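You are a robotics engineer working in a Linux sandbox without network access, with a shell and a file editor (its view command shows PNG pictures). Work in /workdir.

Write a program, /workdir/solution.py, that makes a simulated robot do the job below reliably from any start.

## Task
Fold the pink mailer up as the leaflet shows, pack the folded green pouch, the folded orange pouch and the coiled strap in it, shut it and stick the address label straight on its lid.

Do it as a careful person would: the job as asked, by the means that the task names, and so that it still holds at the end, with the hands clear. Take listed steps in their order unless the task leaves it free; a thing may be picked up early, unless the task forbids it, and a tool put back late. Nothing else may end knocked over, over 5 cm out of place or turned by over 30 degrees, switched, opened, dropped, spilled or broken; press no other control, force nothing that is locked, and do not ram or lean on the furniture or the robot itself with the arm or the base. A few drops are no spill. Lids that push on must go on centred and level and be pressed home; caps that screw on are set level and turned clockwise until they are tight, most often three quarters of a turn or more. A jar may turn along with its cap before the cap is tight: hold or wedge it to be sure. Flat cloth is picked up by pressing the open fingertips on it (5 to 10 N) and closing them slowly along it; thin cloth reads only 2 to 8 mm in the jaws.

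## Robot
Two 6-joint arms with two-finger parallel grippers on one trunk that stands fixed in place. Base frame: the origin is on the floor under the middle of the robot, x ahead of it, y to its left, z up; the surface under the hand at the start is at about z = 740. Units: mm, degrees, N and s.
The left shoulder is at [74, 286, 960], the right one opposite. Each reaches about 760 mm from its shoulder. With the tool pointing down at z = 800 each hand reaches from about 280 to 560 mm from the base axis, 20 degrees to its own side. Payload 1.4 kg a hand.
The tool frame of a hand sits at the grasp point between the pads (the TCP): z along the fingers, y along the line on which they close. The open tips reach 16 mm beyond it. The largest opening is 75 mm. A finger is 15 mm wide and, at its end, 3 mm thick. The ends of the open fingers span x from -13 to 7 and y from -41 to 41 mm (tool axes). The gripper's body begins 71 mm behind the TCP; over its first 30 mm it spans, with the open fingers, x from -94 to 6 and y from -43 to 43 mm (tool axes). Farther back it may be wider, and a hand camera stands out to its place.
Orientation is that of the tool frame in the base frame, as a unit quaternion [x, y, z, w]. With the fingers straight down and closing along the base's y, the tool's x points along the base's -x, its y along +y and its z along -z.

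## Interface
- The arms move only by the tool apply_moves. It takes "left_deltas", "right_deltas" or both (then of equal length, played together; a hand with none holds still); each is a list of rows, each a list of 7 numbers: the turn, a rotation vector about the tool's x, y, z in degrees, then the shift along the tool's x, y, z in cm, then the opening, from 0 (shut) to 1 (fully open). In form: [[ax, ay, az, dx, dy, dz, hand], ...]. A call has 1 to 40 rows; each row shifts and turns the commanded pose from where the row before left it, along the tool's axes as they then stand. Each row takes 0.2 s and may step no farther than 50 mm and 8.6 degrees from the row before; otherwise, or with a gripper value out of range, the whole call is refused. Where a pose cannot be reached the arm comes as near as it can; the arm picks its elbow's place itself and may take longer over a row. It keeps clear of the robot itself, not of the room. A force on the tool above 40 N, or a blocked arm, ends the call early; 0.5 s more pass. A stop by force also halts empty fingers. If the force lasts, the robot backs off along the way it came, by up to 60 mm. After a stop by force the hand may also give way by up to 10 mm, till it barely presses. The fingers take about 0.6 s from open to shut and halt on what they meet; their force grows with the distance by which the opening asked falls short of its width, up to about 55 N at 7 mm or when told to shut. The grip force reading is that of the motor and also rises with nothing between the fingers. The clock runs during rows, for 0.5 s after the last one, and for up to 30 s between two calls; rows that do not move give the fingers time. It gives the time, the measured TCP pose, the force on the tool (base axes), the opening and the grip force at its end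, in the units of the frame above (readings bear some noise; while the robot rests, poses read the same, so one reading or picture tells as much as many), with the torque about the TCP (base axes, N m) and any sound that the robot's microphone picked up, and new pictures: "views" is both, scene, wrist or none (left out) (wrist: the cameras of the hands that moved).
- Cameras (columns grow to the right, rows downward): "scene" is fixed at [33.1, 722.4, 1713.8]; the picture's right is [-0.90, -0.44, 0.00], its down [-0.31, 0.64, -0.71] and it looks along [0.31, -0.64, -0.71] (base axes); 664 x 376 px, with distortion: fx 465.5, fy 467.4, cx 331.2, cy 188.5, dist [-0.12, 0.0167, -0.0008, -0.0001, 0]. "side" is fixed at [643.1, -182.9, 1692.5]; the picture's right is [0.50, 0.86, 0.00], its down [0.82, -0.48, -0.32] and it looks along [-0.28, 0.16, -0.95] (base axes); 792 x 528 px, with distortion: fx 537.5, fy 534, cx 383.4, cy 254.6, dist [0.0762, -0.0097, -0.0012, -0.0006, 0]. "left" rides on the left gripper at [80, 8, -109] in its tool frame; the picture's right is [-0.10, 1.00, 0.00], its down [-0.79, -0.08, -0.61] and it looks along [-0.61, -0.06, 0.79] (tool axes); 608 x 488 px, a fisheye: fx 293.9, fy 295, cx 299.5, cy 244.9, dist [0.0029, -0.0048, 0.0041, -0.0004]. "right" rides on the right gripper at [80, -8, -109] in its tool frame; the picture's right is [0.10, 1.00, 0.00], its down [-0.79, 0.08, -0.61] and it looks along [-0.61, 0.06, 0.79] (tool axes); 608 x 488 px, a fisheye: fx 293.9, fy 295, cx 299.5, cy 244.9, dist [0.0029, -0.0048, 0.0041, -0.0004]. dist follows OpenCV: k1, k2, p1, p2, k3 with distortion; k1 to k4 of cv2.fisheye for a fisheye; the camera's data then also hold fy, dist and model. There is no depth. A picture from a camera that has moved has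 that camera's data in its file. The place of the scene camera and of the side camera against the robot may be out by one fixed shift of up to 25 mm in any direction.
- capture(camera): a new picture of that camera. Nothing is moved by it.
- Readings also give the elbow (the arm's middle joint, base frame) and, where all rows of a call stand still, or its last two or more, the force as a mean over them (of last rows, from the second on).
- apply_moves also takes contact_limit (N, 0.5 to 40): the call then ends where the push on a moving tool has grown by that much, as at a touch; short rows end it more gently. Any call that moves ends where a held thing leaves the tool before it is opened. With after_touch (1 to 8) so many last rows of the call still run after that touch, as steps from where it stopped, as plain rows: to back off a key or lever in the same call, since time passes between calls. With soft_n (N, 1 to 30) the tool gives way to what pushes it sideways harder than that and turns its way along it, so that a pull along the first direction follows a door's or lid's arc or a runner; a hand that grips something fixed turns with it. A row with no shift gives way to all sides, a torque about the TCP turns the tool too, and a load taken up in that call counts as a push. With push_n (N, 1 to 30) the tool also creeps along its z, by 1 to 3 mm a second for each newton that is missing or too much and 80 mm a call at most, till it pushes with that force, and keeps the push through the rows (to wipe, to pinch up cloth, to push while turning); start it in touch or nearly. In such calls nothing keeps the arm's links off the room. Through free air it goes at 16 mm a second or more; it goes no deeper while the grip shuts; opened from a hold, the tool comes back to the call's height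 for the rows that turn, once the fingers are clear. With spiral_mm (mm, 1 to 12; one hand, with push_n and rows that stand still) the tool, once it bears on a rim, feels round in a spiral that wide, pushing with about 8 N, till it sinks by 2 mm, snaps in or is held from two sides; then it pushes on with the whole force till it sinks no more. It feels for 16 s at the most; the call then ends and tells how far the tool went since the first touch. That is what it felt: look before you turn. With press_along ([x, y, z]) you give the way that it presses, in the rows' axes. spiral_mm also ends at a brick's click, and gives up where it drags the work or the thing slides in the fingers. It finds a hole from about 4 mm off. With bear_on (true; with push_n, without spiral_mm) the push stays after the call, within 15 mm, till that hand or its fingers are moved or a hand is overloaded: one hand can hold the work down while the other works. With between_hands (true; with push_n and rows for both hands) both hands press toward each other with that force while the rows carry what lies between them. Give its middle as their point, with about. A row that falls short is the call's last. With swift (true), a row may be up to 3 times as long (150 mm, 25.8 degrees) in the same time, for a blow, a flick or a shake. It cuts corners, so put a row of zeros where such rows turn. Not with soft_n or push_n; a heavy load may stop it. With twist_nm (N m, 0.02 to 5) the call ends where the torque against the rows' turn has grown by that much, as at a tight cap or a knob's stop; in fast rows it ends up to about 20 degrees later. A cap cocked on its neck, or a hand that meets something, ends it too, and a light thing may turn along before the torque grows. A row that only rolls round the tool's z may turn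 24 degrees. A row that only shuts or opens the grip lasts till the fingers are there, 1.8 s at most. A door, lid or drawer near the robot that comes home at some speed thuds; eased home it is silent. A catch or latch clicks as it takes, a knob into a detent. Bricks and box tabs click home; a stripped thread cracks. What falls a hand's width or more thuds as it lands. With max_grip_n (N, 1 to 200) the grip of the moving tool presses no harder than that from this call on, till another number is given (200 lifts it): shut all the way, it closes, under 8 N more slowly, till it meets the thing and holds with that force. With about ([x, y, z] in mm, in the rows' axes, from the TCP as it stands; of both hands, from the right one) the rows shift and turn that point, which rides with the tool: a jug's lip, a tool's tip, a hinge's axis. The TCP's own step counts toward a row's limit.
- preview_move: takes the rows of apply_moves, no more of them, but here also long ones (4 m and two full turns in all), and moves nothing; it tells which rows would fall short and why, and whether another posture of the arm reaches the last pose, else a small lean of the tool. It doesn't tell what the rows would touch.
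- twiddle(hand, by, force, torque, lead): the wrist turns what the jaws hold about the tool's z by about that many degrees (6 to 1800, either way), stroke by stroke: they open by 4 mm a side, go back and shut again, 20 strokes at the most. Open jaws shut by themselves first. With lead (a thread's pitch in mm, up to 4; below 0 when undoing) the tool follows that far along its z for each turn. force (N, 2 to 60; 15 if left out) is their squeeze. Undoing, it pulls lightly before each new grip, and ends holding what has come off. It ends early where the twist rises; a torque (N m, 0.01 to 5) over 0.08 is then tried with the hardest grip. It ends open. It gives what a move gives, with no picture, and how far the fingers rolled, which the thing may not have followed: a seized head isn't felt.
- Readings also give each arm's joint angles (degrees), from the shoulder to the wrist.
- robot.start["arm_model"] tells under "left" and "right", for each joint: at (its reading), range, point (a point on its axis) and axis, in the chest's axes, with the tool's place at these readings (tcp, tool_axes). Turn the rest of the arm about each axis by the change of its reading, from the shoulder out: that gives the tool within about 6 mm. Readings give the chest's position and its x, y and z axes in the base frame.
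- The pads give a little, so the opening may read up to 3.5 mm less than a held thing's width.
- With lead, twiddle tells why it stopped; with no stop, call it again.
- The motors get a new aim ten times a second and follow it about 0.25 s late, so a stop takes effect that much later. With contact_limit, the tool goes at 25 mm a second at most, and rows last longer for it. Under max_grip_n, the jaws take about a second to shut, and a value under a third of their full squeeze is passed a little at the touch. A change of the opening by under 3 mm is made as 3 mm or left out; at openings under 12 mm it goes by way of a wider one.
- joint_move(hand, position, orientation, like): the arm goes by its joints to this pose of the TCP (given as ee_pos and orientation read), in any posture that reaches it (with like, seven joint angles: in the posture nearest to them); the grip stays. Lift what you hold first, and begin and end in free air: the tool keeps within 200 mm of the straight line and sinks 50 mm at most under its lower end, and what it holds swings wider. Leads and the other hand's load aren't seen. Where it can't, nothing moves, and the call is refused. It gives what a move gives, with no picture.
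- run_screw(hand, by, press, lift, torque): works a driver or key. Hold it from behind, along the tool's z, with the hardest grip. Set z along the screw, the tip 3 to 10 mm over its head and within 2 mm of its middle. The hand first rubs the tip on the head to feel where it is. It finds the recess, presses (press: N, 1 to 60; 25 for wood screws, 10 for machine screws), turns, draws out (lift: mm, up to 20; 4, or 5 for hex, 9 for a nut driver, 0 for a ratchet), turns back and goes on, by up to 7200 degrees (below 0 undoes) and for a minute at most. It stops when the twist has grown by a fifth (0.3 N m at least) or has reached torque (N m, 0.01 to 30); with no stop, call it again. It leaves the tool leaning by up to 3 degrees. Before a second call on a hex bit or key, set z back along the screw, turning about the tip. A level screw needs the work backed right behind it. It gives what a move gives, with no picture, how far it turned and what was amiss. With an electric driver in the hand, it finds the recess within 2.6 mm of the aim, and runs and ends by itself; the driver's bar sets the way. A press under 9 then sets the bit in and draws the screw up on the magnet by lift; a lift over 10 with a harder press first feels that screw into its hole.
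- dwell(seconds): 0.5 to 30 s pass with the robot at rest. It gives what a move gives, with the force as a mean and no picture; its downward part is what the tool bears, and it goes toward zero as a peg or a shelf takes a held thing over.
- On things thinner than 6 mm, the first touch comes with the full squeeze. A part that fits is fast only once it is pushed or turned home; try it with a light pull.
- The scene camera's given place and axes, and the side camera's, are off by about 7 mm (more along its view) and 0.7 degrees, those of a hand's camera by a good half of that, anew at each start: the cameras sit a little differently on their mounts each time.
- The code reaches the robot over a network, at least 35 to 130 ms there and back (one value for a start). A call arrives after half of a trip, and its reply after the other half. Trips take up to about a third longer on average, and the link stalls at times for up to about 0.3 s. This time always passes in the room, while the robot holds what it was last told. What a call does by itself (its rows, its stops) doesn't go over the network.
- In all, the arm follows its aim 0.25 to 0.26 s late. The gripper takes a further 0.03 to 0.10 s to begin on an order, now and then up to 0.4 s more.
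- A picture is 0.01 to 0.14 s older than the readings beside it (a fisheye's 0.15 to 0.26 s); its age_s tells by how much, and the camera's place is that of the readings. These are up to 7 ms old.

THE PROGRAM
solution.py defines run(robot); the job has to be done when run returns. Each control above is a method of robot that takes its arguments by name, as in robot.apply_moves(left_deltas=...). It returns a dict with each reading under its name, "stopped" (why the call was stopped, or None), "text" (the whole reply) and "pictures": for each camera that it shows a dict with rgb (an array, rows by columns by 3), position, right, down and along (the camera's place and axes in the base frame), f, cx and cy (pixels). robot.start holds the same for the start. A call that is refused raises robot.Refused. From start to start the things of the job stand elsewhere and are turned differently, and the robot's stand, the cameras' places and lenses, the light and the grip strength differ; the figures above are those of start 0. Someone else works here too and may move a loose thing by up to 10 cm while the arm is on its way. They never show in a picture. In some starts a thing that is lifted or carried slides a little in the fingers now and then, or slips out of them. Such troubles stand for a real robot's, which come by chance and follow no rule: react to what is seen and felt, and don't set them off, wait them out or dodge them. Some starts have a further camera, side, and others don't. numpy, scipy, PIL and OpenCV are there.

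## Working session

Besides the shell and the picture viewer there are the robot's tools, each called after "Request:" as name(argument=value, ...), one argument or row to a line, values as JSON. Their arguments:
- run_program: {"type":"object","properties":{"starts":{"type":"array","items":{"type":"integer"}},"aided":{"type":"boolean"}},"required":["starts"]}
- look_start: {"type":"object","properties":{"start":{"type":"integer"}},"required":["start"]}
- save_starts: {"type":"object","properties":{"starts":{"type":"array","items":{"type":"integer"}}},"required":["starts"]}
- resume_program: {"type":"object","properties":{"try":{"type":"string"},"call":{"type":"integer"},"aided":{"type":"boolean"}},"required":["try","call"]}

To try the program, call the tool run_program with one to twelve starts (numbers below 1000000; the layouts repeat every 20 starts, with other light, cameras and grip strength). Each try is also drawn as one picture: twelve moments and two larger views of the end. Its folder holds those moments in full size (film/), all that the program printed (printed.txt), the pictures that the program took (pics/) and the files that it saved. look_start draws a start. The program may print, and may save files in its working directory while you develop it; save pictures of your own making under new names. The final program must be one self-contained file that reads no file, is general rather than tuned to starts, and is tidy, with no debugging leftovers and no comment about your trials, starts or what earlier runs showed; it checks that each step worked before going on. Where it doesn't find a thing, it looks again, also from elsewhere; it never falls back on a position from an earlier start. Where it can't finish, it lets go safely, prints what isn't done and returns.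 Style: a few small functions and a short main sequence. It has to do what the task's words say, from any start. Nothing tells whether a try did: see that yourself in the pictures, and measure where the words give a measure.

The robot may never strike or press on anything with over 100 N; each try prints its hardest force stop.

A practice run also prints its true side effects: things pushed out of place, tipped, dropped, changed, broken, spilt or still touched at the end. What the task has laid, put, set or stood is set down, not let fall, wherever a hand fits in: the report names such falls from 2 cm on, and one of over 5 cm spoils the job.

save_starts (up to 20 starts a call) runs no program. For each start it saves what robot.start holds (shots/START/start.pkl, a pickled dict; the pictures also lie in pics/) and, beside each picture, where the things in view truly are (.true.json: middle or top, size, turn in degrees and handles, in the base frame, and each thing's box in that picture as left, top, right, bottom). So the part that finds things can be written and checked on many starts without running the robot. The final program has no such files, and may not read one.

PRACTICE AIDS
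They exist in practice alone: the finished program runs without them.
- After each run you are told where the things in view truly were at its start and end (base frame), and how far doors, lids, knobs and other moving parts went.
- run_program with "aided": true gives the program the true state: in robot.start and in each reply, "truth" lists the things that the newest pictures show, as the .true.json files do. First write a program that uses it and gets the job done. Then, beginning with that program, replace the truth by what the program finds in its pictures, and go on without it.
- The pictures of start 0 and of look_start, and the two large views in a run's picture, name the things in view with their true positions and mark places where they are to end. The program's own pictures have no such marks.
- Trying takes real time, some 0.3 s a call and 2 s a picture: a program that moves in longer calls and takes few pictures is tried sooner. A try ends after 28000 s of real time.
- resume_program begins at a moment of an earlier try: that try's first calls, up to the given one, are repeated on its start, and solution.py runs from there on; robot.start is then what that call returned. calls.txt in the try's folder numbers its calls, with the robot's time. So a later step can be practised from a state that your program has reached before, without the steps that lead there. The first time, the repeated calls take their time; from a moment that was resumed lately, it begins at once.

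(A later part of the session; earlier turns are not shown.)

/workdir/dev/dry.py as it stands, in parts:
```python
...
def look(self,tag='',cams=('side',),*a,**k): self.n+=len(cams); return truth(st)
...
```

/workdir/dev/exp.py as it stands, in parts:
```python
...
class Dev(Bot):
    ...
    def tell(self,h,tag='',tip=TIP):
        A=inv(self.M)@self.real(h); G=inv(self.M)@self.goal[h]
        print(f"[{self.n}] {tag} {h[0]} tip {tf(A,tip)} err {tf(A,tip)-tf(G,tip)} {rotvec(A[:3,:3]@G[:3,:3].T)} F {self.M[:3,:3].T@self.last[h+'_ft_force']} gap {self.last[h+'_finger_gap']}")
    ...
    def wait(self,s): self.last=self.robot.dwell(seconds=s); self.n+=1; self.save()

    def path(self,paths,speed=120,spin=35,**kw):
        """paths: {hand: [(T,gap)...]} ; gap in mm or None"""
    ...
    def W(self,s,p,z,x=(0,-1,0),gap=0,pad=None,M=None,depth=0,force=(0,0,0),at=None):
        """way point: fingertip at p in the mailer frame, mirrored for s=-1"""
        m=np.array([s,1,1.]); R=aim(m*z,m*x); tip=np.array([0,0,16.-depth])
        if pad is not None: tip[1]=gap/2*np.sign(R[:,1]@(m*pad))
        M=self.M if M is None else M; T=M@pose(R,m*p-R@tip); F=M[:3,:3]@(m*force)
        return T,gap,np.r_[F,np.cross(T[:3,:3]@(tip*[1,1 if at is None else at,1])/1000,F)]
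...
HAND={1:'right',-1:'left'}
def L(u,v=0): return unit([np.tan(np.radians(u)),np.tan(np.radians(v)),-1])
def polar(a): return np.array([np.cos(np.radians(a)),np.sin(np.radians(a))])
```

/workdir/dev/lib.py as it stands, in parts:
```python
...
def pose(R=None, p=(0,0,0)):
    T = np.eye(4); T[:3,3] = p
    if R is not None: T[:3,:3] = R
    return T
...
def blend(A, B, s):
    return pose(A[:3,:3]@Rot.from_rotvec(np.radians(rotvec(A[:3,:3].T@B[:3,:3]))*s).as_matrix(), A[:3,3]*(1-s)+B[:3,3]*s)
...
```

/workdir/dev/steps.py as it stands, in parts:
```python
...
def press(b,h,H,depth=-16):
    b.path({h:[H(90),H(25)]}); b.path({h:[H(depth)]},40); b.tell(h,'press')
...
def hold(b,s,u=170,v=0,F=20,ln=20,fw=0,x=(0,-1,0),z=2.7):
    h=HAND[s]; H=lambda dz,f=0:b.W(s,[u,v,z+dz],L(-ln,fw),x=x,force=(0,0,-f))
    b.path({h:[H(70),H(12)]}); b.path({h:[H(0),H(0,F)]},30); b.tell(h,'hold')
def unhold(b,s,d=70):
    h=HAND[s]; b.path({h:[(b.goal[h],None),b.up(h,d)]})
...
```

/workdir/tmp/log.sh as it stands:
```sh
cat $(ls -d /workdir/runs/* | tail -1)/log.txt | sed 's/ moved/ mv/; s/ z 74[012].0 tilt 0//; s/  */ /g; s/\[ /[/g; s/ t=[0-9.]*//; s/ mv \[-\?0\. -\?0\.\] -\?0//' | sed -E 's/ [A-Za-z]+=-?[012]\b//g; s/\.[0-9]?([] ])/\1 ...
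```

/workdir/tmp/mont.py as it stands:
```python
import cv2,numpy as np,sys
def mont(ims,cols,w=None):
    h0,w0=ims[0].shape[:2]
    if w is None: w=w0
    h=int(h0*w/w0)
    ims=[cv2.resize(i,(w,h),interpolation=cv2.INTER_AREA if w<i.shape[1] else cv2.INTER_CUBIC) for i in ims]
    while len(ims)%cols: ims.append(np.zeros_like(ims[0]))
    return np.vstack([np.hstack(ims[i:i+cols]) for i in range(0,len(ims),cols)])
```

View /workdir/tmp/o.png

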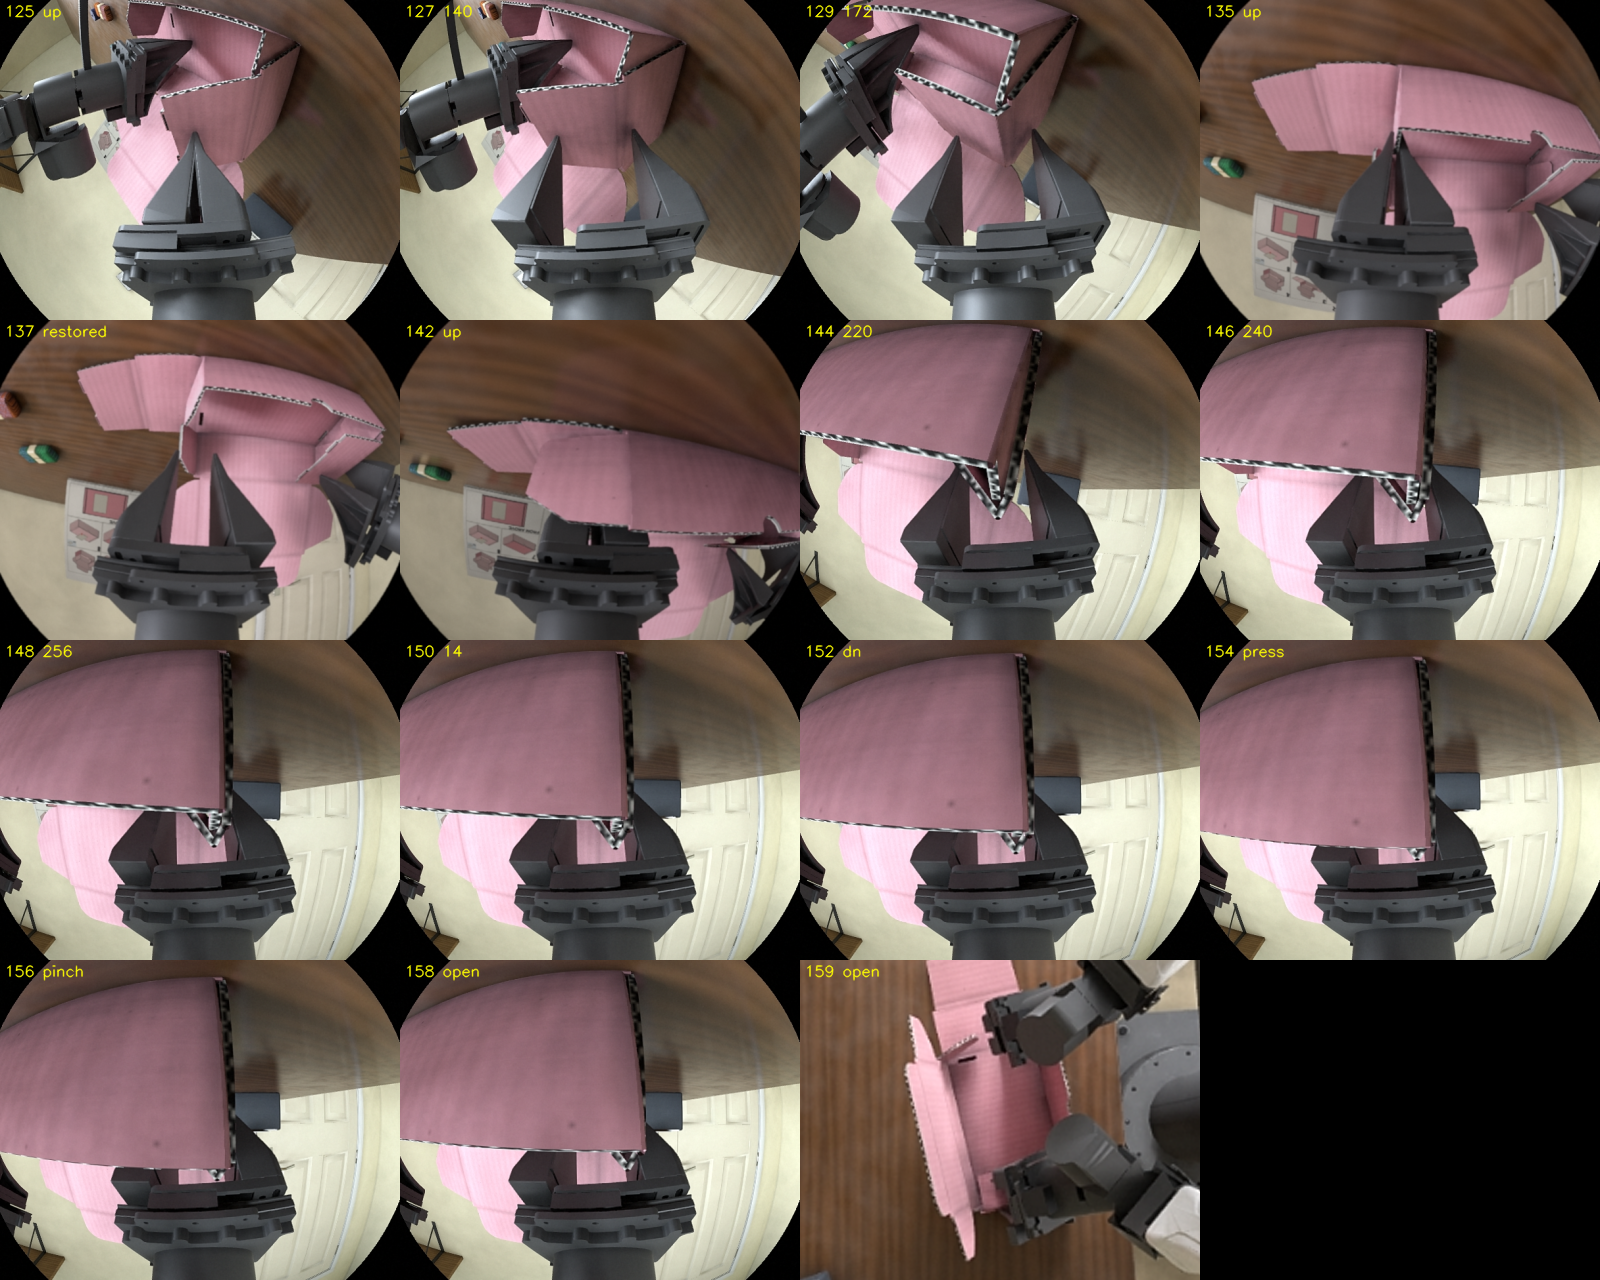

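```bash
cd /workdir && sed -n 5,12p runs/047_start1/log.txt | cut -c1-250; tail -28 runs/047_start1/calls.txt | head -12 | cut -c1-400; python - <<'E'
import pickle,sys
sys.path.insert(0,'dev')
from exp import *
S=pickle.load(open('runs/047_start1/states.pkl','rb'))
for k in range(134,143):
    if k in S:
        cmd,grip,goal,M,last=S[k]; print(k,cmd['right'][:3,3],last['right_ee_pos'],last['right_finger_gap'],last['stopped'],last['time_s'])
E
```

```text
[129] 172 t=292.9 moved [0. 0.] 0 z 741.0 tilt 0 | bwall=66 fwall=66 Lbear=94 Lfear=94 Linn=68 Lout=92 Ltop=18 Rbear=70 Rfear=76
[134]  r tip [ 96.  -14.6  34.6] err [ 2.2  2.  -2.8] [ 0.5 -0.2 -0.1] F [ 1.4 -3.7  5.4] gap 2.6
[135] up t=303.9 moved [ 2.7 -1.6] 1 z 741.0 tilt 0 | Lbear=89 Lfear=90 Linn=72 Lout=89 Ltop=18 Rbear=70 Rfear=89
[137] restored t=305.9 moved [ 2.7 -1.6] 1 z 741.0 tilt 0 | bwall=66 Lbear=89 Lfear=89 Linn=72 Lout=89 Ltop=17 Rbear=70 Rfear=76
[141]  r tip [108.4 -20.3   5.8] err [ 14.6 -36.9 -31.6] [-8.5 -3.   1. ] F [-0.1  1.3  1.3] gap 0.0
[142] up t=314.4 moved [ 0.8 -1.2] 1 z 741.0 tilt 0 | Lbear=89 Lfear=89 Linn=74 Lout=89 Ltop=16 Rbear=70 Rfear=15
[143]  l tip [-78.7  34.7  34.2] err [-1.5 -1.3  0.3] [-0.3 -0.4 -0.1] F [-1.9 -2.7  5.8] gap 43.3
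[144] 220 t=316.2 moved [ 0.8 -1.2] 1 z 741.0 tilt 0 | bwall=79 Lbear=90 Lfear=89 Linn=115 Lout=90 Ltop=16 Rbear=70 Rfear=15 Rinn=6
132 298.6 s apply_moves
133 302.3 s apply_moves
134 303.9 s apply_moves
135 303.9 s capture
136 305.9 s apply_moves
137 306.0 s capture
138 307.2 s apply_moves
139 308.6 s apply_moves
140 312.4 s apply_moves
141 314.4 s apply_moves
142 314.4 s capture
143 316.2 s apply_moves
134 [379.  -87.3 786.5] [384.3, -83.3, 795.4] 2.6 None 303.9
135 [379.  -87.3 786.5] [384.3, -83.3, 795.4] 2.6 None 303.9
136 [373.  -84.3 855.9] [374.1, -86.7, 853.3] 24.4 None 305.9
137 [373.  -84.3 855.9] [374.1, -86.7, 853.3] 24.4 None 305.9
138 [431.5 -72.3 856.9] [431.3, -74.8, 857.3] 36.6 None 307.2
139 [431.2 -71.4 811.8] [432.4, -74.8, 820.1] 36.6 None 308.6
140 [431.2 -71.4 811.8] [431.7, -73.6, 815.9] 0.0 None 312.4
141 [367.9 -99.9 762.1] [375.1, -96.6, 767.5] 0.0 None 314.4
142 [367.9 -99.9 762.1] [375.1, -96.6, 767.5] 0.0 None 314.4
```

```bash
cd /workdir && python - <<'E'
import pickle,sys
sys.path.insert(0,'dev')
from exp import *
for r,ks in(('046_start1',range(135,141)),('047_start1',range(137,143))):
  S=pickle.load(open(f'runs/{r}/states.pkl','rb'))
  for k in ks:
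    if k in S:
        cmd,grip,goal,M,last=S[k]; print(k,cmd['right'][:3,3],goal['right'][:3,3],last['right_ee_pos'],last['right_joint angles'],last['load']['right'],last['time_s'])
E
grep -n "def earpt" -A3 dev/steps.py | tail -5
```

```text
135 [373.  -84.3 855.9] [373.2 -91.2 847.9] [374.4, -86.1, 854.1] [36.9, 14.3, 0.0, 120.8, 16.3, 102.3, 24.1] [ 0.  0.  0.  0. -0.  0.] 305.8
136 [431.5 -72.3 856.9] [431.6 -78.8 850.4] [431.4, -74.3, 857.2] [32.6, 27.7, 0.0, 99.4, 29.0, 98.9, 21.0] [ 0.  0.  0.  0. -0.  0.] 307.1
137 [431.2 -71.4 811.8] [431.6 -78.8 805.4] [433.2, -71.9, 812.3] [32.8, 32.8, 0.0, 102.8, 20.6, 99.0, 21.1] [ 0.  0.  0.  0. -0.  0.] 308.5
138 [431.2 -71.4 811.8] [431.6 -78.8 805.4] [430.9, -71.5, 810.2] [32.9, 32.8, 0.0, 103.3, 20.2, 98.7, 21.0] [ 0.  0.  0.  0. -0.  0.] 312.3
139 [367.9 -99.9 762.1] [408.5 -83.7 788.5] [401.5, -75.9, 793.9] [38.7, 24.4, 0.0, 135.3, -24.1, 108.8, 21.0] [-1.6 -0.3 -5.9 -0.   0.1  0. ] 314.6
140 [367.9 -99.9 762.1] [408.5 -83.7 788.5] [401.5, -75.9, 793.9] [38.7, 24.4, 0.0, 135.3, -24.1, 108.8, 21.0] [-1.6 -0.3 -5.9 -0.   0.1  0. ] 314.6
137 [373.  -84.3 855.9] [373.2 -91.2 847.9] [374.1, -86.7, 853.3] [37.0, 14.3, 0.0, 121.0, 16.2, 102.7, 24.5] [ 0.  0.  0.  0. -0.  0.] 305.9
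138 [431.5 -72.3 856.9] [431.6 -78.8 850.4] [431.3, -74.8, 857.3] [32.6, 27.5, 0.0, 99.8, 28.6, 99.0, 21.2] [ 0.  0.  0.  0. -0.  0.] 307.2
139 [431.2 -71.4 811.8] [431.6 -78.8 805.4] [432.4, -74.8, 820.1] [32.8, 31.4, 0.0, 103.0, 21.6, 99.8, 21.3] [ 0.  0.  0.  0. -0.  0.] 308.6
140 [431.2 -71.4 811.8] [431.6 -78.8 805.4] [431.7, -73.6, 815.9] [32.7, 32.1, 0.0, 102.9, 21.3, 99.1, 21.2] [ 0.  0.  0.  0. -0.  0.] 312.4
141 [367.9 -99.9 762.1] [408.5 -83.7 788.5] [375.1, -96.6, 767.5] [38.8, 25.7, 0.0, 137.0, -19.4, 108.8, 21.2] [-1.6 -0.3 -5.9 -0.   0.1  0. ] 314.4
142 [367.9 -99.9 762.1] [408.5 -83.7 788.5] [375.1, -96.6, 767.5] [38.8, 25.7, 0.0, 137.0, -19.4, 108.8, 21.2] [-1.6 -0.3 -5.9 -0.   0.1  0. ] 314.4
--
212:def earpt(b,s,k,a,gap,dz=0,f=0,e=88,down=0):
213-    v,z=np.array([56.6,1.4])+36*polar(a)+40*polar(a+90); F=f*unit(40*polar(a+180)+36*polar(a+90))
214-    return b.W(s,[92.4+40*polar(e)[0],k*v,z+dz],L(0,a-44 if k>0 else 108-a),gap=gap,force=(0,k*F[0],F[1]-down))
215-def restore(b,s,k,a0=68,keep=False):
```

```bash
cd /workdir
tail -4 runs/033_start1/log.txt; cat > solution.py <<'E'
import sys; sys.path.insert(0,'/workdir/dev')
from steps import *
def run(robot):
    b=Dev(robot,('033_start1',84))
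    def P(a,f=0,r=48,off=2.5):
        v,z=np.array([56.6,1.4])+r*polar(a)+off*polar(a-90); F=f*polar(a+90)
        return b.W(1,[50,-v,z],L(-15,np.interp(a,(90,140),(35,22))),x=(1,0,0),force=(0,-F[0],F[1]))
    unhold(b,-1,90); hold(b,-1,150,0,ln=25)
    b.path({'right':[P(62,0,90,10),P(62,0,48,10)]})
    b.path({'right':[P(a,max(0,(a-80)/12)) for a in range(70,136,10)]},40); b.look('135',('right',))
    for a,f in((138,9),(142,14),(146,19),(150,25)):
        b.path({'right':[P(a,f)]},20); b.tell('right'); b.look(str(f),('right',))
    b.wait(5); b.look('held',('right',))
    b.path({'right':[P(140,5),P(120,2),P(100,0),P(80),P(65),P(65,0,100,10)]},40); b.look('rest',('right','side'))
E
python dev/dry.py 1
```

```text
[110] near t=237.2 moved [0. 0.] 0 z 741.0 tilt 0 | bwall=75 fwall=77 Lbear=-1 Ltop=2 Rbear=62 Rfear=14
[111]  r tip [92.9 -5.2 21.9] err [ 0.9 -0.2 -3.1] [-0.3 -0.4 -0.1] F [ 0.2  0.9 -0.9] gap 0.0
[112] pinch t=238.9 moved [0. 0.] 0 z 741.0 tilt 0 | bwall=75 fwall=77 Lbear=-1 Ltop=2 Rbear=62 Rfear=14
[115] open t=240.3 moved [0. 0.] 0 z 741.0 tilt 0 | bwall=75 fwall=77 Lbear=-1 Ltop=2 Rbear=62 Rfear=14
dry done 103   DRY 88 rows 4 {'right bar': (23, 1)}
```

Request:
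resume_program(
  try="033_start1",
  call=84,
  aided=true,
)

```text
start 1: the program ran to its end; ended at 223 s after 19 calls; force stops 0; side effects: post box left side is still touched; picture: runs/048_start1/film.png
truly, at the start (base frame, mm): pink mailer middle [390.0, 30.0, 741.0], turned -79.0 degrees; folded green pouch middle [590.0, -368.0, 749.0], turned -75.0 degrees; pink mailer inside top [394.0, 31.0, 743.0], turned -79.0 degrees; folded orange pouch middle [447.0, -394.0, 749.0], turned 95.0 degrees; coiled strap middle [584.0, -140.0, 749.0], turned -96.0 degrees; address label middle [617.0, 230.0, 815.0], turned -74.0 degrees; pink mailer left inner wall middle [353.0, 220.0, 741.0], turned to 0.0 degrees (shut 90.0, open 0.0); pink mailer left wall top middle [359.0, 188.0, 741.0], turned to 0.0 degrees (shut 90.0, open 0.0); pink mailer left outer wall middle [366.0, 154.0, 741.0], turned to -0.0 degrees (shut 90.0, open 0.0); pink mailer left front ear middle [283.0, 129.0, 741.0], turned to -0.0 degrees (shut 90.0, open 0.0); pink mailer left back ear middle [452.0, 162.0, 741.0], turned to 0.0 degrees (shut 90.0, open 0.0); pink mailer left lid wing middle [539.0, 168.0, 741.0], turned to 0.0 degrees (shut 90.0, open 0.0)
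truly, at the end (base frame, mm): pink mailer middle [391.0, 9.0, 741.0], turned -75.0 degrees; folded green pouch middle [590.0, -368.0, 749.0], turned -75.0 degrees; pink mailer inside top [394.0, 10.0, 743.0], turned -75.0 degrees; folded orange pouch middle [447.0, -394.0, 749.0], turned 95.0 degrees; coiled strap middle [484.0, -491.0, 749.0], turned -134.0 degrees; address label middle [617.0, 230.0, 815.0], turned -74.0 degrees; pink mailer left wall top middle [350.0, 164.0, 742.0], turned to 1.6 degrees (shut 90.0, open 0.0); pink mailer left inner wall middle [342.0, 195.0, 749.0], turned to 11.8 degrees (shut 90.0, open 0.0); pink mailer left outer wall middle [359.0, 131.0, 741.0], turned to -0.1 degrees (shut 90.0, open 0.0); pink mailer left front ear middle [299.0, 105.0, 771.0], turned to -16.9 degrees (shut 90.0, open 0.0); pink mailer left back ear middle [424.0, 139.0, 769.0], turned to -1.2 degrees (shut 90.0, open 0.0); pink mailer front wall middle [335.0, -6.0, 772.0], turned to 89.2 degrees (shut 90.0, open 0.0); pink mailer right front ear middle [358.0, -120.0, 771.0], turned to -16.9 degrees (shut 90.0, open 0.0); pink mailer left lid wing middle [448.0, 134.0, 854.0], turned to 0.0 degrees (shut 90.0, open 0.0); pink mailer back wall middle [453.0, 25.0, 771.0], turned to 74.5 degrees (shut 90.0, open 0.0); pink mailer right outer wall middle [422.0, -114.0, 742.0], turned to 0.0 degrees (shut 90.0, open 0.0)
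truly, parts that move: pink mailer left inner wall turns from 90 (shut) to 0 (open) degrees: 0 at the start, 0 to 11.8 on the way, 11.8 at the end; pink mailer left wall top turns from 90 (shut) to 0 (open) degrees: 0 at the start, 0 to 1.6 on the way, 1.6 at the end; pink mailer left outer wall turns from 90 (shut) to 0 (open) degrees: -0 at the start, -0.1 to -0 on the way, -0.1 at the end; pink mailer left front ear turns from 90 (shut) to 0 (open) degrees: -0 at the start, -37.1 to 0.3 on the way, -16.9 at the end; pink mailer left back ear turns from 90 (shut) to 0 (open) degrees: 0 at the start, -1.2 to 0 on the way, -1.2 at the end; pink mailer left lid wing turns from 90 (shut) to 0 (open) degrees: 0 at the start, 0 to 0 on the way, 0 at the end; pink mailer back wall turns from 90 (shut) to 0 (open) degrees: 74.5 at the start, 74.5 to 74.5 on the way, 74.5 at the end; pink mailer front wall turns from 90 (shut) to 0 (open) degrees: 76.8 at the start, 76.8 to 151 on the way, 89.2 at the end
```

```bash
cd /workdir && sh tmp/log.sh; python tmp/show.py last all 85-165 4 400
```

```text
[87] hold l tip [-152 -0 0] err [-2 -0 -2] [0 1 -0] F [-1 -1 21] gap 0.0
[90] 135 | bwall=74 fwall=130 Linn=12
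[91] r tip [52 -20 34] err [2 2 -0] [0 0 -0] F [-0 -3 4] gap 0.0
[92] 9 mv [0 1 ] 1 | bwall=74 fwall=137 Lfear=-3 Linn=12
[93] r tip [52 -10 33] err [2 9 0] [1 0 -0] F [-3 -3 7] gap 0.0
[94] 14 mv [0 6] 3 | bwall=74 fwall=140 Lfear=-7 Linn=12 Rfear=-7
[95] r tip [53 -9 30] err [3 8 -0] [1 -0 -0] F [0 -9 10] gap 0.0
[96] 19 mv [0 6] 3 | bwall=74 fwall=143 Lfear=-11 Linn=12 Rfear=-11
[97] r tip [52 -8 26] err [2 7 -1] [1 -0 -0] F [-1 -8 17] gap 0.0
[98] 25 mv [0 7] 3 | bwall=74 fwall=146 Lfear=-20 Linn=12 Rfear=-20
[100] held mv [0 7] 3 | bwall=74 fwall=151 Lfear=-37 Linn=12 Rfear=-37
[103] rest mv [0 7] 3 | bwall=74 fwall=89 Lfear=-17 Linn=12 Rfear=-17
/workdir/runs/048_start1 8
```

```bash
cd /workdir
cat runs/032_start1/solution.py runs/033_start1/solution.py runs/037_start1/solution.py; cat runs/033_start1/log.txt | head -40 | cut -c1-150; cat runs/032_start1/log.txt | head -24 | cut -c1-150
```

```text
import sys; sys.path.insert(0,'/workdir/dev')
from steps import *
def run(robot):
    b=Dev(robot)
    carry(b,'coiled strap',(480,-490),-20)
    cage(b,frame(365,0,-90))
    back_wall(b); unhold(b,-1)
    b.path({'right':[b.W(1,[260,0,170],L(-20))]})
    cage_front(b,frame(395,0,-90))
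    front_wall(b)
import sys; sys.path.insert(0,'/workdir/dev')
from steps import *
def run(robot):
    b=Dev(robot,('032_start1',10))
    precurl(b,1); precurl(b,-1)
    back_wall(b); unhold(b,-1)
    b.path({'right':[b.W(1,[260,0,170],L(-20))]})
    cage_front(b,frame(398,0,-90))
    front_wall(b)
    b.path({'right':[b.W(1,[130,-100,110],D(30,50))]})
    ear(b,1,-1); ear(b,1,1)
    roll(b,1)
import sys; sys.path.insert(0,'/workdir/dev')
from steps import *
def ear(b,s,k,wall=77,peak=130):
    h=HAND[s]; up=np.r_[0,k*polar(wall)[0],polar(wall)[1]]; inn=np.r_[0,-k*polar(wall)[1],polar(wall)[0]]
    def E(e,off=5,f=0,hgt=26 if k>0 else 19,r=40):
        c,n=polar(e); rad=c*X+n*inn; tan=-n*X+c*inn
        z=D(48,np.interp(e,(0,70),(15,42))) if k>0 else D(np.interp(e,(30,100),(54,45)),15)
        return b.W(s,np.array([92.4,k*56.6,1.4])+hgt*up+r*rad-off*tan,z,force=f*tan)
    b.path({h:[E(0,20,hgt=90,r=110),E(0,25,r=80,hgt=30),E(0,25)]})
    b.path({h:[E(e,5,min(1.6,e/10)) for e in range(0,peak+1,10)]},60); b.tell(h); b.wait(4); b.look('ear',(h,))
    b.path({h:[E(e) for e in (105,85,65,45)]+[E(40,15,hgt=50,r=80)]},80); b.look('rest',(h,),True)
def curl(b,s,p,d,x,tilt,F=23,grip=6,fw=0):
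    h=HAND[s]; d=np.array(d,float)
    def C(z,t,g,f=0): return b.W(s,[*p,z],rot(d,fw)@(-Z*polar(t)[0]+d*polar(t)[1]),x=x,gap=g,pad=-d,force=(0,0,-f),at=np.interp(t,(-3,3),(.35,1)))
    b.path({h:[C(60,-3,75),C(12,-3,75)]}); b.path({h:[C(2.7,-3,75),C(2.7,-3,75,F)]},30)
    T,g,w=C(2.7,-3,69,F); b.path({h:[(T,45,w)]*8},max_grip_n=grip); g=b.last[h+'_finger_gap']
    b.path({h:[(T,45,w) for T,_,w in (C(2.7,t,g,F) for t in np.linspace(-3,tilt,6))]},spin=12); b.tell(h,'tilt')
def roll(b,s):
    h=HAND[s]; O=np.array([95.7,1.4])
    def C(al,ga,r,ln,f=0,gap=0,az=30):
        u,z=O+61.1*polar(al)+6.8*polar((al+ga)/2)+r*polar(ga)+3*polar(ga-90); fu,fz=f*polar(ga+90)
        return b.W(s,[u,-5,z],D(ln,az),force=(fu,0,fz),gap=gap)
    S=lambda u,z,ln=57:b.W(s,[u,-5,z],D(ln,15))
    b.path({h:[S(250,70,45),S(245,12)]}); b.path({h:[S(240,3),S(205,3)]},40); b.tell(h); b.look('under',(h,))
    b.path({h:[C(al,al+25,38,57,1.2,az=15+al/6) for al in range(0,51,10)]},60); b.tell(h); b.look('half',(h,))
    b.path({h:[C(al,al+28,40,55,2) for al in range(60,91,10)]},60); b.tell(h); b.look('up',(h,))
    V=lambda u,z,gap,f=(0,0,0):b.W(s,[u,-5,z],L(0,22),gap=gap,pad=-X,force=f)
    b.path({h:[C(90,140,42,45,2.8,az=35)]},50); b.tell(h); b.look('140',(h,))
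    b.path({h:[C(90,160,42,32,3,az=55),V(48,68,0,(0,0,-3))]},50); b.tell(h); b.look('over',(h,))
    b.path({h:[V(48,68,70,(0,0,-3))]*2+[V(52,45,66,(1,0,-3))]},50); b.tell(h); b.look('down',(h,))
    b.path({h:[V(57,35,50,(1,0,-2)),V(70,26,32,(0,0,-1))]},20); b.tell(h); b.look('in',(h,))
    b.path({h:[V(78,25,19),V(87,25,10)]},10); b.tell(h); b.look('near',(h,))
    T=V(87,25,10)[0]; b.path({h:[(T,0)]*4}); b.tell(h); b.look('pinch',(h,))
    b.path({h:[(T,30)]*3}); b.look('open',(h,'side'))
def run(robot):
    b=Dev(robot,('033_start1',84))
    unhold(b,-1); b.look('start',('side',),True)
    hold(b,-1,45,0,F=20,ln=8,fw=20)
    ear(b,1,-1); ear(b,1,1)
    curl(b,1,(151,0),X,(0,-1,0),35,fw=10); b.wait(3); b.look('curl',('right',)); uncurl(b,1)
    roll(b,1)
[13] shut r tip [190.9   0.5  -1.7] err [ 6.4  0.5 -2.5] [-0.1 -1.8 -0.1] F [-1.   1.4 18.4] gap 68.5
[14] tilt r tip [177.5   0.5  20.7] err [ 0.3  0.5 -4. ] [ 0.2  0.4 -0. ] F [ 1.4 -0.9 16.8] gap 62.5
[16] curl t=44.5 moved [0. 0.] 0 z 742.0 tilt 0 | 
[19] rest t=49.9 moved [0. 0.] 0 z 742.0 tilt 0 | 
[22] shut l tip [-189.8    0.    -0.2] err [-5.4  0.  -1. ] [ 0.2  1.6 -0.1] F [ 0.6 -0.1 19.8] gap 69.9
[23] tilt l tip [-177.5   -0.7   21.5] err [ 0.3 -0.7 -3.7] [-0.  -0.4  0.2] F [-1.7 -0.4 17.9] gap 63.6
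[25] curl t=67.1 moved [4.  0.9] 0 z 742.0 tilt 0 | Linn=12
[28] rest t=72.6 moved [5.  0.9] 0 z 742.0 tilt 0 | Linn=12 Ltop=1
[32] shut l tip [-109.7   83.7   -1.2] err [ 0.3  2.2 -1.9] [0.9 0.9 0.4] F [ 0.5 -2.3 22.8] gap 65.1
[33] tilt l tip [-108.5   82.1    3.6] err [ 1.5  1.7 -2. ] [-0.1 -0.6  0.2] F [ 1.2  0.8 23.9] gap 65.1
[34] curl t=85.9 moved [-1.  1.] 0 z 742.0 tilt 0 | bwall=7 Lbear=6 Linn=12 Ltop=1
[35]  r tip [ 58.6 259.3   6.6] err [13.6  4.8 -1.7] [-0.3 -0.8 -1.6] F [ 4.1 -2.8  0.7] gap 0.0
[37] under t=91.8 moved [-4.  -1.9] 2 z 744.0 tilt 1 | bwall=3 Lbear=1 Linn=12 Lout=1 Ltop=1 lid=2
[39] hold l tip [-54.  -34.3   2.6] err [-4.   0.7 -0.1] [0.3 0.8 0.1] F [-1.  -0.6 23.5] gap 0.0
[40]  r tip [ 53.1 100.8 181.8] err [ 8.1  6.1 -7.2] [-0.1 -1.6 -1.3] F [1.2 2.9 0.6] gap 0.0
[41] up t=100.6 moved [-7.   2.1] 5 z 741.0 tilt 0 | bwall=75 fwall=1 Lbear=1 Lfear=1 Linn=12 Ltop=1 lid=10
[45] low t=108.7 moved [-7.   2.1] 5 z 741.0 tilt 0 | bwall=35 fwall=1 Lbear=1 Lfear=1 Linn=12 Ltop=1 lid=1
[47] hold l tip [-154.6  -15.9    0. ] err [-2.6 -0.9 -2.7] [ 0.3  1.3 -0.4] F [-0.7 -0.8 20.5] gap 0.0
[48]  r tip [-18.3 -50.6  90.9] err [ 1.7 -1.5 -2.5] [-1.2  0.2  0.3] F [-0.3  2.3  0.8] gap 0.0
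[49] over t=120.6 moved [0. 0.] 0 z 742.0 tilt 0 | fwall=1 Lbear=-2 Lfear=1 Linn=12 Ltop=2 lid=10
[51] over t=128.3 moved [0. 0.] 0 z 742.0 tilt 0 | fwall=1 Lbear=-3 Lfear=1 Linn=12 Ltop=2 lid=10
[54] rest t=132.8 moved [0. 0.] 0 z 742.0 tilt 0 | bwall=78 fwall=1 Lbear=-1 Lfear=1 Linn=12 Ltop=2 Rbear=-1
[60] moved t=145.9 moved [ -9. -22.] 8 z 742.0 tilt 0 | Lbear=-1 Lfear=1 Linn=12 Ltop=2
[63] shut r tip [ 55.1 -86.6  -2.1] err [ 0.1 -6.2 -2.8] [-1.8  0.3  0.2] F [-1.2  0.5 17.1] gap 67.3
[64] tilt r tip [ 55.  -80.2  10.6] err [ 0.  -1.8 -4.2] [-0.2 -0.3  0.2] F [-0.2 -1.3 17.5] gap 61.4
[65] curl t=156.6 moved [0. 0.] 0 z 741.0 tilt 0 | fwall=6 Lbear=-1 Lfear=1 Linn=12 Ltop=2
[68] rest t=164.2 moved [0. 0.] 0 z 741.0 tilt 0 | fwall=6 Lbear=-1 Lfear=1 Linn=12 Ltop=2
[71] hold l tip [-59.1   5.4  -2.4] err [-9.1 -2.6 -5.1] [-0.3  1.8  0.3] F [-1.9 -0.3 29.4] gap 0.0
[72]  r tip [ 66.4 -91.9  12.8] err [ 2.   0.2 -0.1] [ 0.2 -0.  -0.1] F [-0.5 -4.3  0.6] gap 45.5
[73] pad t=173.9 moved [0. 0.] 0 z 741.0 tilt 0 | bwall=75 fwall=6 Lbear=-1 Lfear=1 Linn=12 Ltop=2
[74]  r tip [ 68.9 -82.9  31.1] err [ 5.5  2.4 -2.7] [ 0.2 -1.1 -0.3] F [ 1.1 -5.3 -2.1] gap 45.5
[75] a30 t=175.6 moved [1.3 1.8] 1 z 741.0 tilt 0 | bwall=75 fwall=24 Lbear=-1 Lfear=1 Linn=12 Ltop=2
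[76]  r tip [ 67.6 -65.6  52.3] err [ 5.4 -1.5 -4.2] [-0.8 -1.  -0.3] F [ 0.1 -3.9  1. ] gap 45.5
[77] a60 t=177.6 moved [1.3 1.8] 1 z 741.0 tilt 0 | bwall=75 fwall=51 Lbear=-1 Lfear=1 Linn=12 Ltop=2
[78]  r tip [66.3 -0.  47.3] err [1.3 9.1 5.1] [ 2.1  0.1 -0.7] F [ 0.2 -3.6  2.2] gap 24.8
[79] a136 t=181.4 moved [2.  6.8] 4 z 741.0 tilt 0 | bwall=74 fwall=131 Lbear=-1 Ltop=2 Rbear=-1
[81] held t=189.0 moved [2.1 7.8] 4 z 741.0 tilt 0 | bwall=74 fwall=131 Lbear=-1 Ltop=2 Rbear=-1
[84] rest t=191.9 moved [2.1 7.8] 4 z 741.0 tilt 0 | bwall=74 fwall=77 Lbear=-1 Linn=12 Ltop=2 lid=1
[87]  r tip [109.7 -49.9  43.7] err [ 28.6 -15.9   0.1] [-4.7 -3.5 -2.6] F [14.4 -4.8 10.8] gap 0.0
[89] ear t=204.7 moved [0. 0.] 0 z 742.0 tilt 0 | bwall=74 fwall=95 Lbear=-1 Ltop=2 Rfear=30
[1] item t=0.0 moved [0. 0.] 0 z 741.0 tilt 0 | 
[4] grasp r tip [204.  158.5   6.6] err [ 0.2 -0.   1.7] [-0.   0.1 -0.2] F [-0.5  0.4 -0.1] gap 38.5
[10] moved t=27.8 moved [-4. -3.] 1 z 742.0 tilt 0 | 
[14] shut l tip [-110.4   84.4   -1.1] err [-0.4  2.9 -1.9] [1.  0.6 0.4] F [-0.9 -2.9 22.2] gap 65.1
[15] tilt l tip [-109.1   82.4    3.9] err [ 0.9  2.  -1.6] [ 0.4 -0.2  0.2] F [ 1.6  1.3 24.4] gap 64.8
[16] curl t=40.7 moved [-1.  2.] 0 z 742.0 tilt 0 | bwall=8 Lbear=7
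[17]  r tip [ 58.6 260.1   7. ] err [13.6  5.6 -1.3] [-0.  -0.6 -1.5] F [ 3.1 -1.2  1.3] gap 0.0
[19] under t=46.6 moved [-4.  -1.9] 2 z 744.0 tilt 1 | bwall=3 Lbear=1 Lout=1 lid=2
[21] hold l tip [-56.2 -35.9   2.1] err [-6.2 -0.9 -0.6] [0.2 1.2 0.3] F [-0.8 -0.6 22.4] gap 0.0
[22]  r tip [ 52.3 101.1 182.6] err [ 7.3  6.3 -6.4] [-0.1 -1.3 -1.3] F [ 1.6  4.3 -0.8] gap 0.0
[23] up t=55.3 moved [-8.   0.1] 5 z 741.0 tilt 0 | bwall=74 fwall=1 Lbear=1 Lfear=1 lid=11
[27] low t=63.4 moved [-8.   0.1] 5 z 741.0 tilt 0 | bwall=34 fwall=1 Lbear=1 Lfear=1 lid=1
[29] hold l tip [-156.6  -16.3   -0.3] err [-4.6 -1.3 -3. ] [ 0.   1.4 -0.1] F [-1.6 -0.3 22.3] gap 0.0
[30]  r tip [-19.4 -50.1  90.4] err [ 0.6 -1.1 -3. ] [-1.3  0.1  0.2] F [0.2 0.4 2.3] gap 0.0
[31] over t=75.3 moved [0. 0.] 0 z 742.0 tilt 0 | bwall=136 fwall=1 Lbear=-2 Lfear=1 Ltop=1 lid=10
[33] over t=83.0 moved [0. 0.] 0 z 742.0 tilt 0 | bwall=137 fwall=1 Lbear=-3 Lfear=1 Ltop=1 lid=10
[36] rest t=87.5 moved [0. 0.] 0 z 742.0 tilt 0 | fwall=1 Lbear=-1 Lfear=1 Ltop=1 Rbear=-1
[42] moved t=100.5 moved [-13.   1.] 5 z 742.0 tilt 0 | Lbear=-1 Lfear=1 Ltop=1
[45] shut r tip [ 56.2 -87.3  -3.4] err [ 1.2 -6.9 -4.2] [-1.9  0.2  0.1] F [ 0.2 -0.1 23.5] gap 68.1
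  .. 46 ['stops so far: 1, the hardest at 40 N', 'stopped in row 15 (right hand): the force on the tool passed its limit at 40 N (the readings are fro
  !! stopped in row 15 (right hand): the force on the tool passed its limit at 40 N (the readings are from after the stop); the commanded pose is now 
[46] tilt r tip [ 58.2 -83.1  14.5] err [0. 0. 0.] [0. 0. 0.] F [-0.8  1.8 -0.2] gap 62.9
[47] curl t=110.6 moved [0. 0.] 0 z 741.0 tilt 0 | bwall=75 fwall=5 Lbear=-1 Lfear=1 Ltop=1
  .. 49 ['stops so far: 1, the hardest at 40 N']
```

```bash
cd /workdir && cat > dev/s2.py <<'E'
from exp import *
def frame(x,y,yaw): return pose(rot(Z,yaw),[x,y,740])
def D(ln,az): return np.array([-np.sin(np.radians(ln))*np.cos(np.radians(az)),np.sin(np.radians(ln))*np.sin(np.radians(az)),-np.cos(np.radians(ln))])
OUT=(1,0,0); NEAR=(0,-1,0)
def hold(b,s,u=45,v=0,F=20,ln=8,fw=20,x=NEAR,z=2.7):
    h=HAND[s]; H=lambda dz,f=0:b.W(s,[u,v,z+dz],L(-ln,fw),x=x,force=(0,0,-f))
    b.path({h:[H(85),H(12)]}); b.path({h:[H(0),H(0,F)]},30); b.tell(h,'hold')
def unhold(b,s,d=85):
    h=HAND[s]; b.path({h:[(b.goal[h],None),b.up(h,d)]})
def curl(b,s,p,d,x,tilt,F=23,grip=6,fw=0):
    h=HAND[s]; d=np.array(d,float)
    def C(z,t,g,f=0): return b.W(s,[*p,z],rot(d,fw)@(-Z*polar(t)[0]+d*polar(t)[1]),x=x,gap=g,pad=-d,force=(0,0,-f),at=np.interp(t,(-3,3),(.35,1)))
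    b.path({h:[C(60,-3,75),C(12,-3,75)]}); b.path({h:[C(2.7,-3,75),C(2.7,-3,75,F)]},30)
    T,g,w=C(2.7,-3,69,F); b.path({h:[(T,45,w)]*8},max_grip_n=grip); g=b.last[h+'_finger_gap']
    b.path({h:[(T,45,w) for T,_,w in (C(2.7,t,g,F) for t in np.linspace(-3,tilt,6))]},spin=12); b.tell(h,'tilt')
def uncurl(b,s):
    h=HAND[s]; b.path({h:[(b.goal[h],75,b.load[h])]*3+[(b.goal[h],75),b.up(h,50)]},max_grip_n=200)
def precurl(b,s):
    curl(b,s,(151,0),X,NEAR,35); b.wait(3); b.look('curl',(HAND[s],)); uncurl(b,s)
    b.path({HAND[s]:[b.W(s,[230,0,110],L(-10),gap=40)]}); b.look('rest',(HAND[s],),True)
def wallpt(k,a,r,off=0):
    v,z=np.array([56.6,1.4])+r*polar(a)+off*polar(a-90); return k*v,z
def wallf(k,a,f,steep=0):
    F=f*polar(a+90+steep); return (0,k*F[0],F[1])
def back_wall(b):
    def P(a,u,r,ln,az,f=0,off=0,steep=0): return b.W(1,[u,*wallpt(1,a,r,off)],D(ln,az),force=wallf(1,a,f,steep))
    b.path({'right':[P(25,170,160,45,30),P(8,125,195,60,30)]})
    curl(b,-1,(110,48),Y,OUT,5,grip=8); b.look('curl',('left',))
    b.path({'right':[P(2,100,198,62,30),P(3,56,198,62,30)]},60); b.tell('right'); uncurl(b,-1); b.look('under',('right',))
    hold(b,-1,50,-35,ln=25,fw=0,x=OUT)
    up=lambda A:[P(a,np.interp(a,(5,25),(55,48)),198-max(0,a-60)/3,62,30-a/3.2,min(a/15,1.2),min(a/10,5)) for a in A]
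    b.path({'right':up(np.arange(5,81,5))},100); b.tell('right'); b.look('up',('right',)); b.wait(2)
    b.path({'right':[w[:2] for w in up(np.arange(75,24,-10))]},100); unhold(b,-1); b.look('low',('right',),True)
    hold(b,-1,152,-15,ln=30,fw=0)
    b.path({'right':up(np.arange(30,96,5))+[P(105,10,175,55,0,1.3,5),P(120,10,150,48,0,1.5,5),P(135,10,130,42,0,1.9,5)]},100); b.tell('right'); b.look('over',('right',))
    b.path({'right':[P(136,10,100,38,0,2.5,4),P(137,10,70,34,0,3.6,3),P(138,10,48,30,0,5.3,3)]},60); b.tell('right'); b.look('slid',('right',))
    b.path({'right':[P(141,10,48,30,0,12,2,12),P(149,10,48,30,0,27,1,12)]},20); b.tell('right'); b.look('press',('right',))
    b.wait(6); b.look('held',('right',))
    b.path({'right':[P(140,10,48,30,0,5,3),P(125,30,50,42,0,2,7),P(105,50,50,52,0,1,8),P(80,70,50,52,0,0,10),P(70,120,50,52,0,0,14),P(70,190,80,45,10,0,14)]},80); b.look('rest',('right','side'),True)
def cage_front(b,G):
    C=lambda s,u,v,z,M,f=(0,0,0): b.W(s,[u,v,z],L(-10,0),x=OUT,M=M,force=f)
    both=lambda *w:{HAND[s]:[C(s,*x) for x in w] for s in(1,-1)}
    M=b.M
    b.path(both((163,-72,80,M),(163,-72,15,M)))
    b.path(both((163,-72,0,M,(0,0,-2)),*[(148,-60,0,blend(M,G,t),(-2,2,-2)) for t in np.linspace(0,1,6)]),50)
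    b.path(both((160,-70,2,G),(163,-72,60,G)),80); b.M=G; b.look('moved',follow=True)
def front_wall(b):
    curl(b,1,(55,-46),-Y,OUT,15,F=22,grip=8); b.look('curl',('right',)); b.wait(4); uncurl(b,1); b.look('rest',('right',),True)
    def P(a,r,n=0,f=0,ln=28,depth=0):
        v,z=np.array([56.6,1.4])+r*polar(a)+1.4*polar(a-90); F=f*polar(a+90)-n*polar(a)
        return b.W(1,[65,-v,z],L(-np.interp(a,(10,90),(5,30)),ln),x=OUT,gap=np.interp(a,(60,100),(45,25)),pad=-Y,depth=depth,force=(0,-F[0],F[1]))
    b.path({'right':[P(60,80,ln=10,depth=9),P(30,78,depth=9),P(8,70,depth=9)]}); hold(b,-1,50,8,F=25,ln=35,fw=0,x=OUT)
    b.path({'right':[P(8,60,depth=9),P(8,60,4,0,depth=9)]},25); b.tell('right'); b.look('pad',('right',))
    for A in((12,20,30),(40,50,60),(70,80,90,100)):
        b.path({'right':[P(a,60,np.interp(a,(20,55),(4,0)),min(3.8,(a-8)/4),depth=9) if a<=60 else P(a,51,0,4.5,ln=30-(a-60)/8) for a in A]},30); b.tell('right'); b.look(f'a{A[-1]}',('right',))
    b.path({'right':[P(a,51,0,f,ln=25) for a,f in((90,2),(70,0),(45,0))]+[P(45,90)]},60); b.look('rest',('right',),True)
def fpush(b,s,a,f=0,r=48,off=2.5,steep=0,u=30):
    return b.W(s,[u,*wallpt(-1,a,r,off)],L(-15,np.interp(a,(90,140),(35,22))),x=OUT,force=wallf(-1,a,f,steep))
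def front_over(b):
    P=lambda *a,**k:fpush(b,1,*a,**k)
    unhold(b,-1); hold(b,-1,150,0,ln=25,fw=0)
    b.path({'right':[P(45,0,90,10),P(45,0,48,10)]})
    b.path({'right':[P(a,np.clip((a-55)/9,0,5.3)) for a in range(55,136,10)]},50); b.look('135',('right',))
    b.path({'right':[P(141,12,off=2,steep=12),P(149,27,off=1,steep=12)]},20); b.tell('right'); b.wait(6); b.look('held',('right',))
    b.path({'right':[P(140,5),P(120,2),P(100,0),P(80),P(70),P(70,0,100,10)]},60); b.look('rest',('right','side'),True)
def earway(b,s,k,e,off=5,f=0,hgt=20,r=40,wall=84):
    up=np.r_[0,k*polar(wall)[0],polar(wall)[1]]; inn=np.r_[0,-k*polar(wall)[1],polar(wall)[0]]
    c,n=polar(e); rad=c*X+n*inn; tan=-n*X+c*inn; p=np.array([92.4,k*56.6,1.4])+hgt*up+r*rad-off*tan
    if k>0: return b.W(s,p,D(48,np.interp(e,(0,70,150),(15,42,75))),force=f*tan)
    return b.W(s,p-np.interp(e,(110,150),(5,0))*tan,D(42,np.interp(e,(0,50),(5,-12))),x=OUT,force=f*tan)
def ear(b,s,k,peak=150):
    h=HAND[s]; E=lambda *a,**kw:earway(b,s,k,*a,**kw)
    b.path({h:[E(-20,14,hgt=95,r=75),E(-20,16,r=60,hgt=30),E(-20,16)]})
    b.path({h:[E(e,5,min(1.6,(e+20)/15)) for e in range(-20,peak+1,10)]},70); b.tell(h); b.wait(3); b.look('ear',(h,))
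    b.path({h:[E(e) for e in (130,105,85,65)]+[E(55,15,hgt=75,r=60)]},90); b.look('rest',(h,),True)
def bpush(b,s,a,off=9,u=78,r=42,f=0): return b.W(s,[u,*wallpt(1,a,r,off)],D(52,0),force=wallf(1,a,f))
def restore(b,s):
    h=HAND[s]; P=lambda *a,**k:bpush(b,s,*a,**k)
    away=[P(72,14),P(72,14,130),P(72,14,180,80)]
    b.path({h:away[::-1]}); b.path({h:[P(91,7,f=1)]},40); b.look('up',(h,)); b.path({h:away})
    P=lambda *a,**k:fpush(b,s,*a,u=70,**k)
    away=[P(72,0,45,10),P(72,0,100,10)]
    b.path({h:away[::-1]}); b.path({h:[P(91,1,45,2)]},40); b.look('up',(h,)); b.path({h:away}); b.look('restored',(h,),True)
def raise_(b,s):
    h=HAND[s]; O=np.array([95.7,1.4])
    def C(al,ga,r,ln,f=0,gap=0,az=30):
        u,z=O+61.1*polar(al)+6.8*polar((al+ga)/2)+r*polar(ga)+3*polar(ga-90); fu,fz=f*polar(ga+90)
        return b.W(s,[u,-5,z],D(ln,az),force=(fu,0,fz),gap=gap)
    S=lambda u,z,ln=57:b.W(s,[u,-5,z],D(ln,15))
    b.path({h:[S(250,70,45),S(245,12)]}); b.path({h:[S(240,3),S(205,3)]},40)
    b.path({h:[C(al,al+25,38,57,1.2,az=15+al/6) for al in range(0,51,10)]+[C(al,al+28,40,55,2) for al in range(60,91,10)]},60); b.tell(h); b.look('up',(h,))
def straddle(b,s,ga,r,ln,fw=22,f=0,slack=1,v=-5):
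    P=np.array([95.7,62.5])+6.8*polar((90+ga)/2)+r*polar(ga)+1.4*polar(ga-90)
    gap=min(75,(97+slack-P[0])/np.cos(np.radians(ln))); fu,fz=f*polar(ga+90)
    z=rot(Y,ln)@rot(X,fw)@-Z
    return b.W(s,[P[0],v,P[1]],z,x=rot(Y,ln)@-Y,gap=gap,pad=-X,force=(fu,0,fz))
def palm(b,s,z,f,gap,fw=48,v=34):
    T,g,w=b.W(s,[92.3,v,z],L(0,fw),gap=gap); F=-f*Z
    return T,g,np.r_[F,np.cross(T[:3,:3]@[6,0,-71]/1000,F)]
def roll(b,s):
    h=HAND[s]; S=lambda *a,**k:straddle(b,s,*a,**k); P=lambda *a,**k:palm(b,s,*a,**k)
    raise_(b,s)
    b.path({h:[S(120,40,55,22,2,v=-5),S(140,40,50,28,2.5,v=8),S(160,40,42,36,2.5,v=20),S(180,38,33,42,2.5,v=28)]},40,25); b.tell(h); b.look('180',(h,))
    for A in(((200,40,25,45),(220,42,15,48)),((240,42,7,48),),((256,44,2,48),)):
        b.path({h:[S(*a,f=2.5 if a[0]<230 else 1.5,v=34) for a in A]},30,20); b.tell(h); b.look(str(A[-1][0]),(h,))
    b.path({h:[P(16,0,14)]},20); b.tell(h); b.look('14',(h,))
    b.path({h:[P(12,5,14)]},15); b.tell(h); b.look('dn',(h,))
    b.path({h:[P(10,20,14)]},15); b.tell(h); b.look('press',(h,))
    b.path({h:[P(10,20,0)]*5}); b.tell(h); b.look('pinch',(h,))
    b.path({h:[P(10,0,14),P(14,0,30)]}); b.look('open',(h,'side'))
E
cat > solution.py <<'E'
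import sys; sys.path.insert(0,'/workdir/dev')
from s2 import *
def run(robot):
    b=Dev(robot,('032_start1',10))
    precurl(b,1); precurl(b,-1)
    back_wall(b); unhold(b,-1)
    b.path({'right':[b.W(1,[260,0,170],L(-20))]})
    cage_front(b,frame(402,0,-90))
    front_wall(b); front_over(b)
    unhold(b,-1); b.path({'right':[b.W(1,[200,-40,110],D(40,20))]}); hold(b,-1)
    ear(b,1,1); ear(b,1,-1)
E
python dev/dry.py 1
```

```text
dry done 113   DRY 89 rows 5 {'right bar': (5, 2)}
```

```bash
cd /workdir && sed -i 's/np.interp(a,(90,140),(35,22))/np.interp(a,(45,90,140),(24,33,22))/; s/P(45,0,90,10),P(45,0,48,10)/P(50,0,85,14),P(45,0,50,10)/' dev/s2.py && python dev/dry.py 1
```

```text
dry done 113
```

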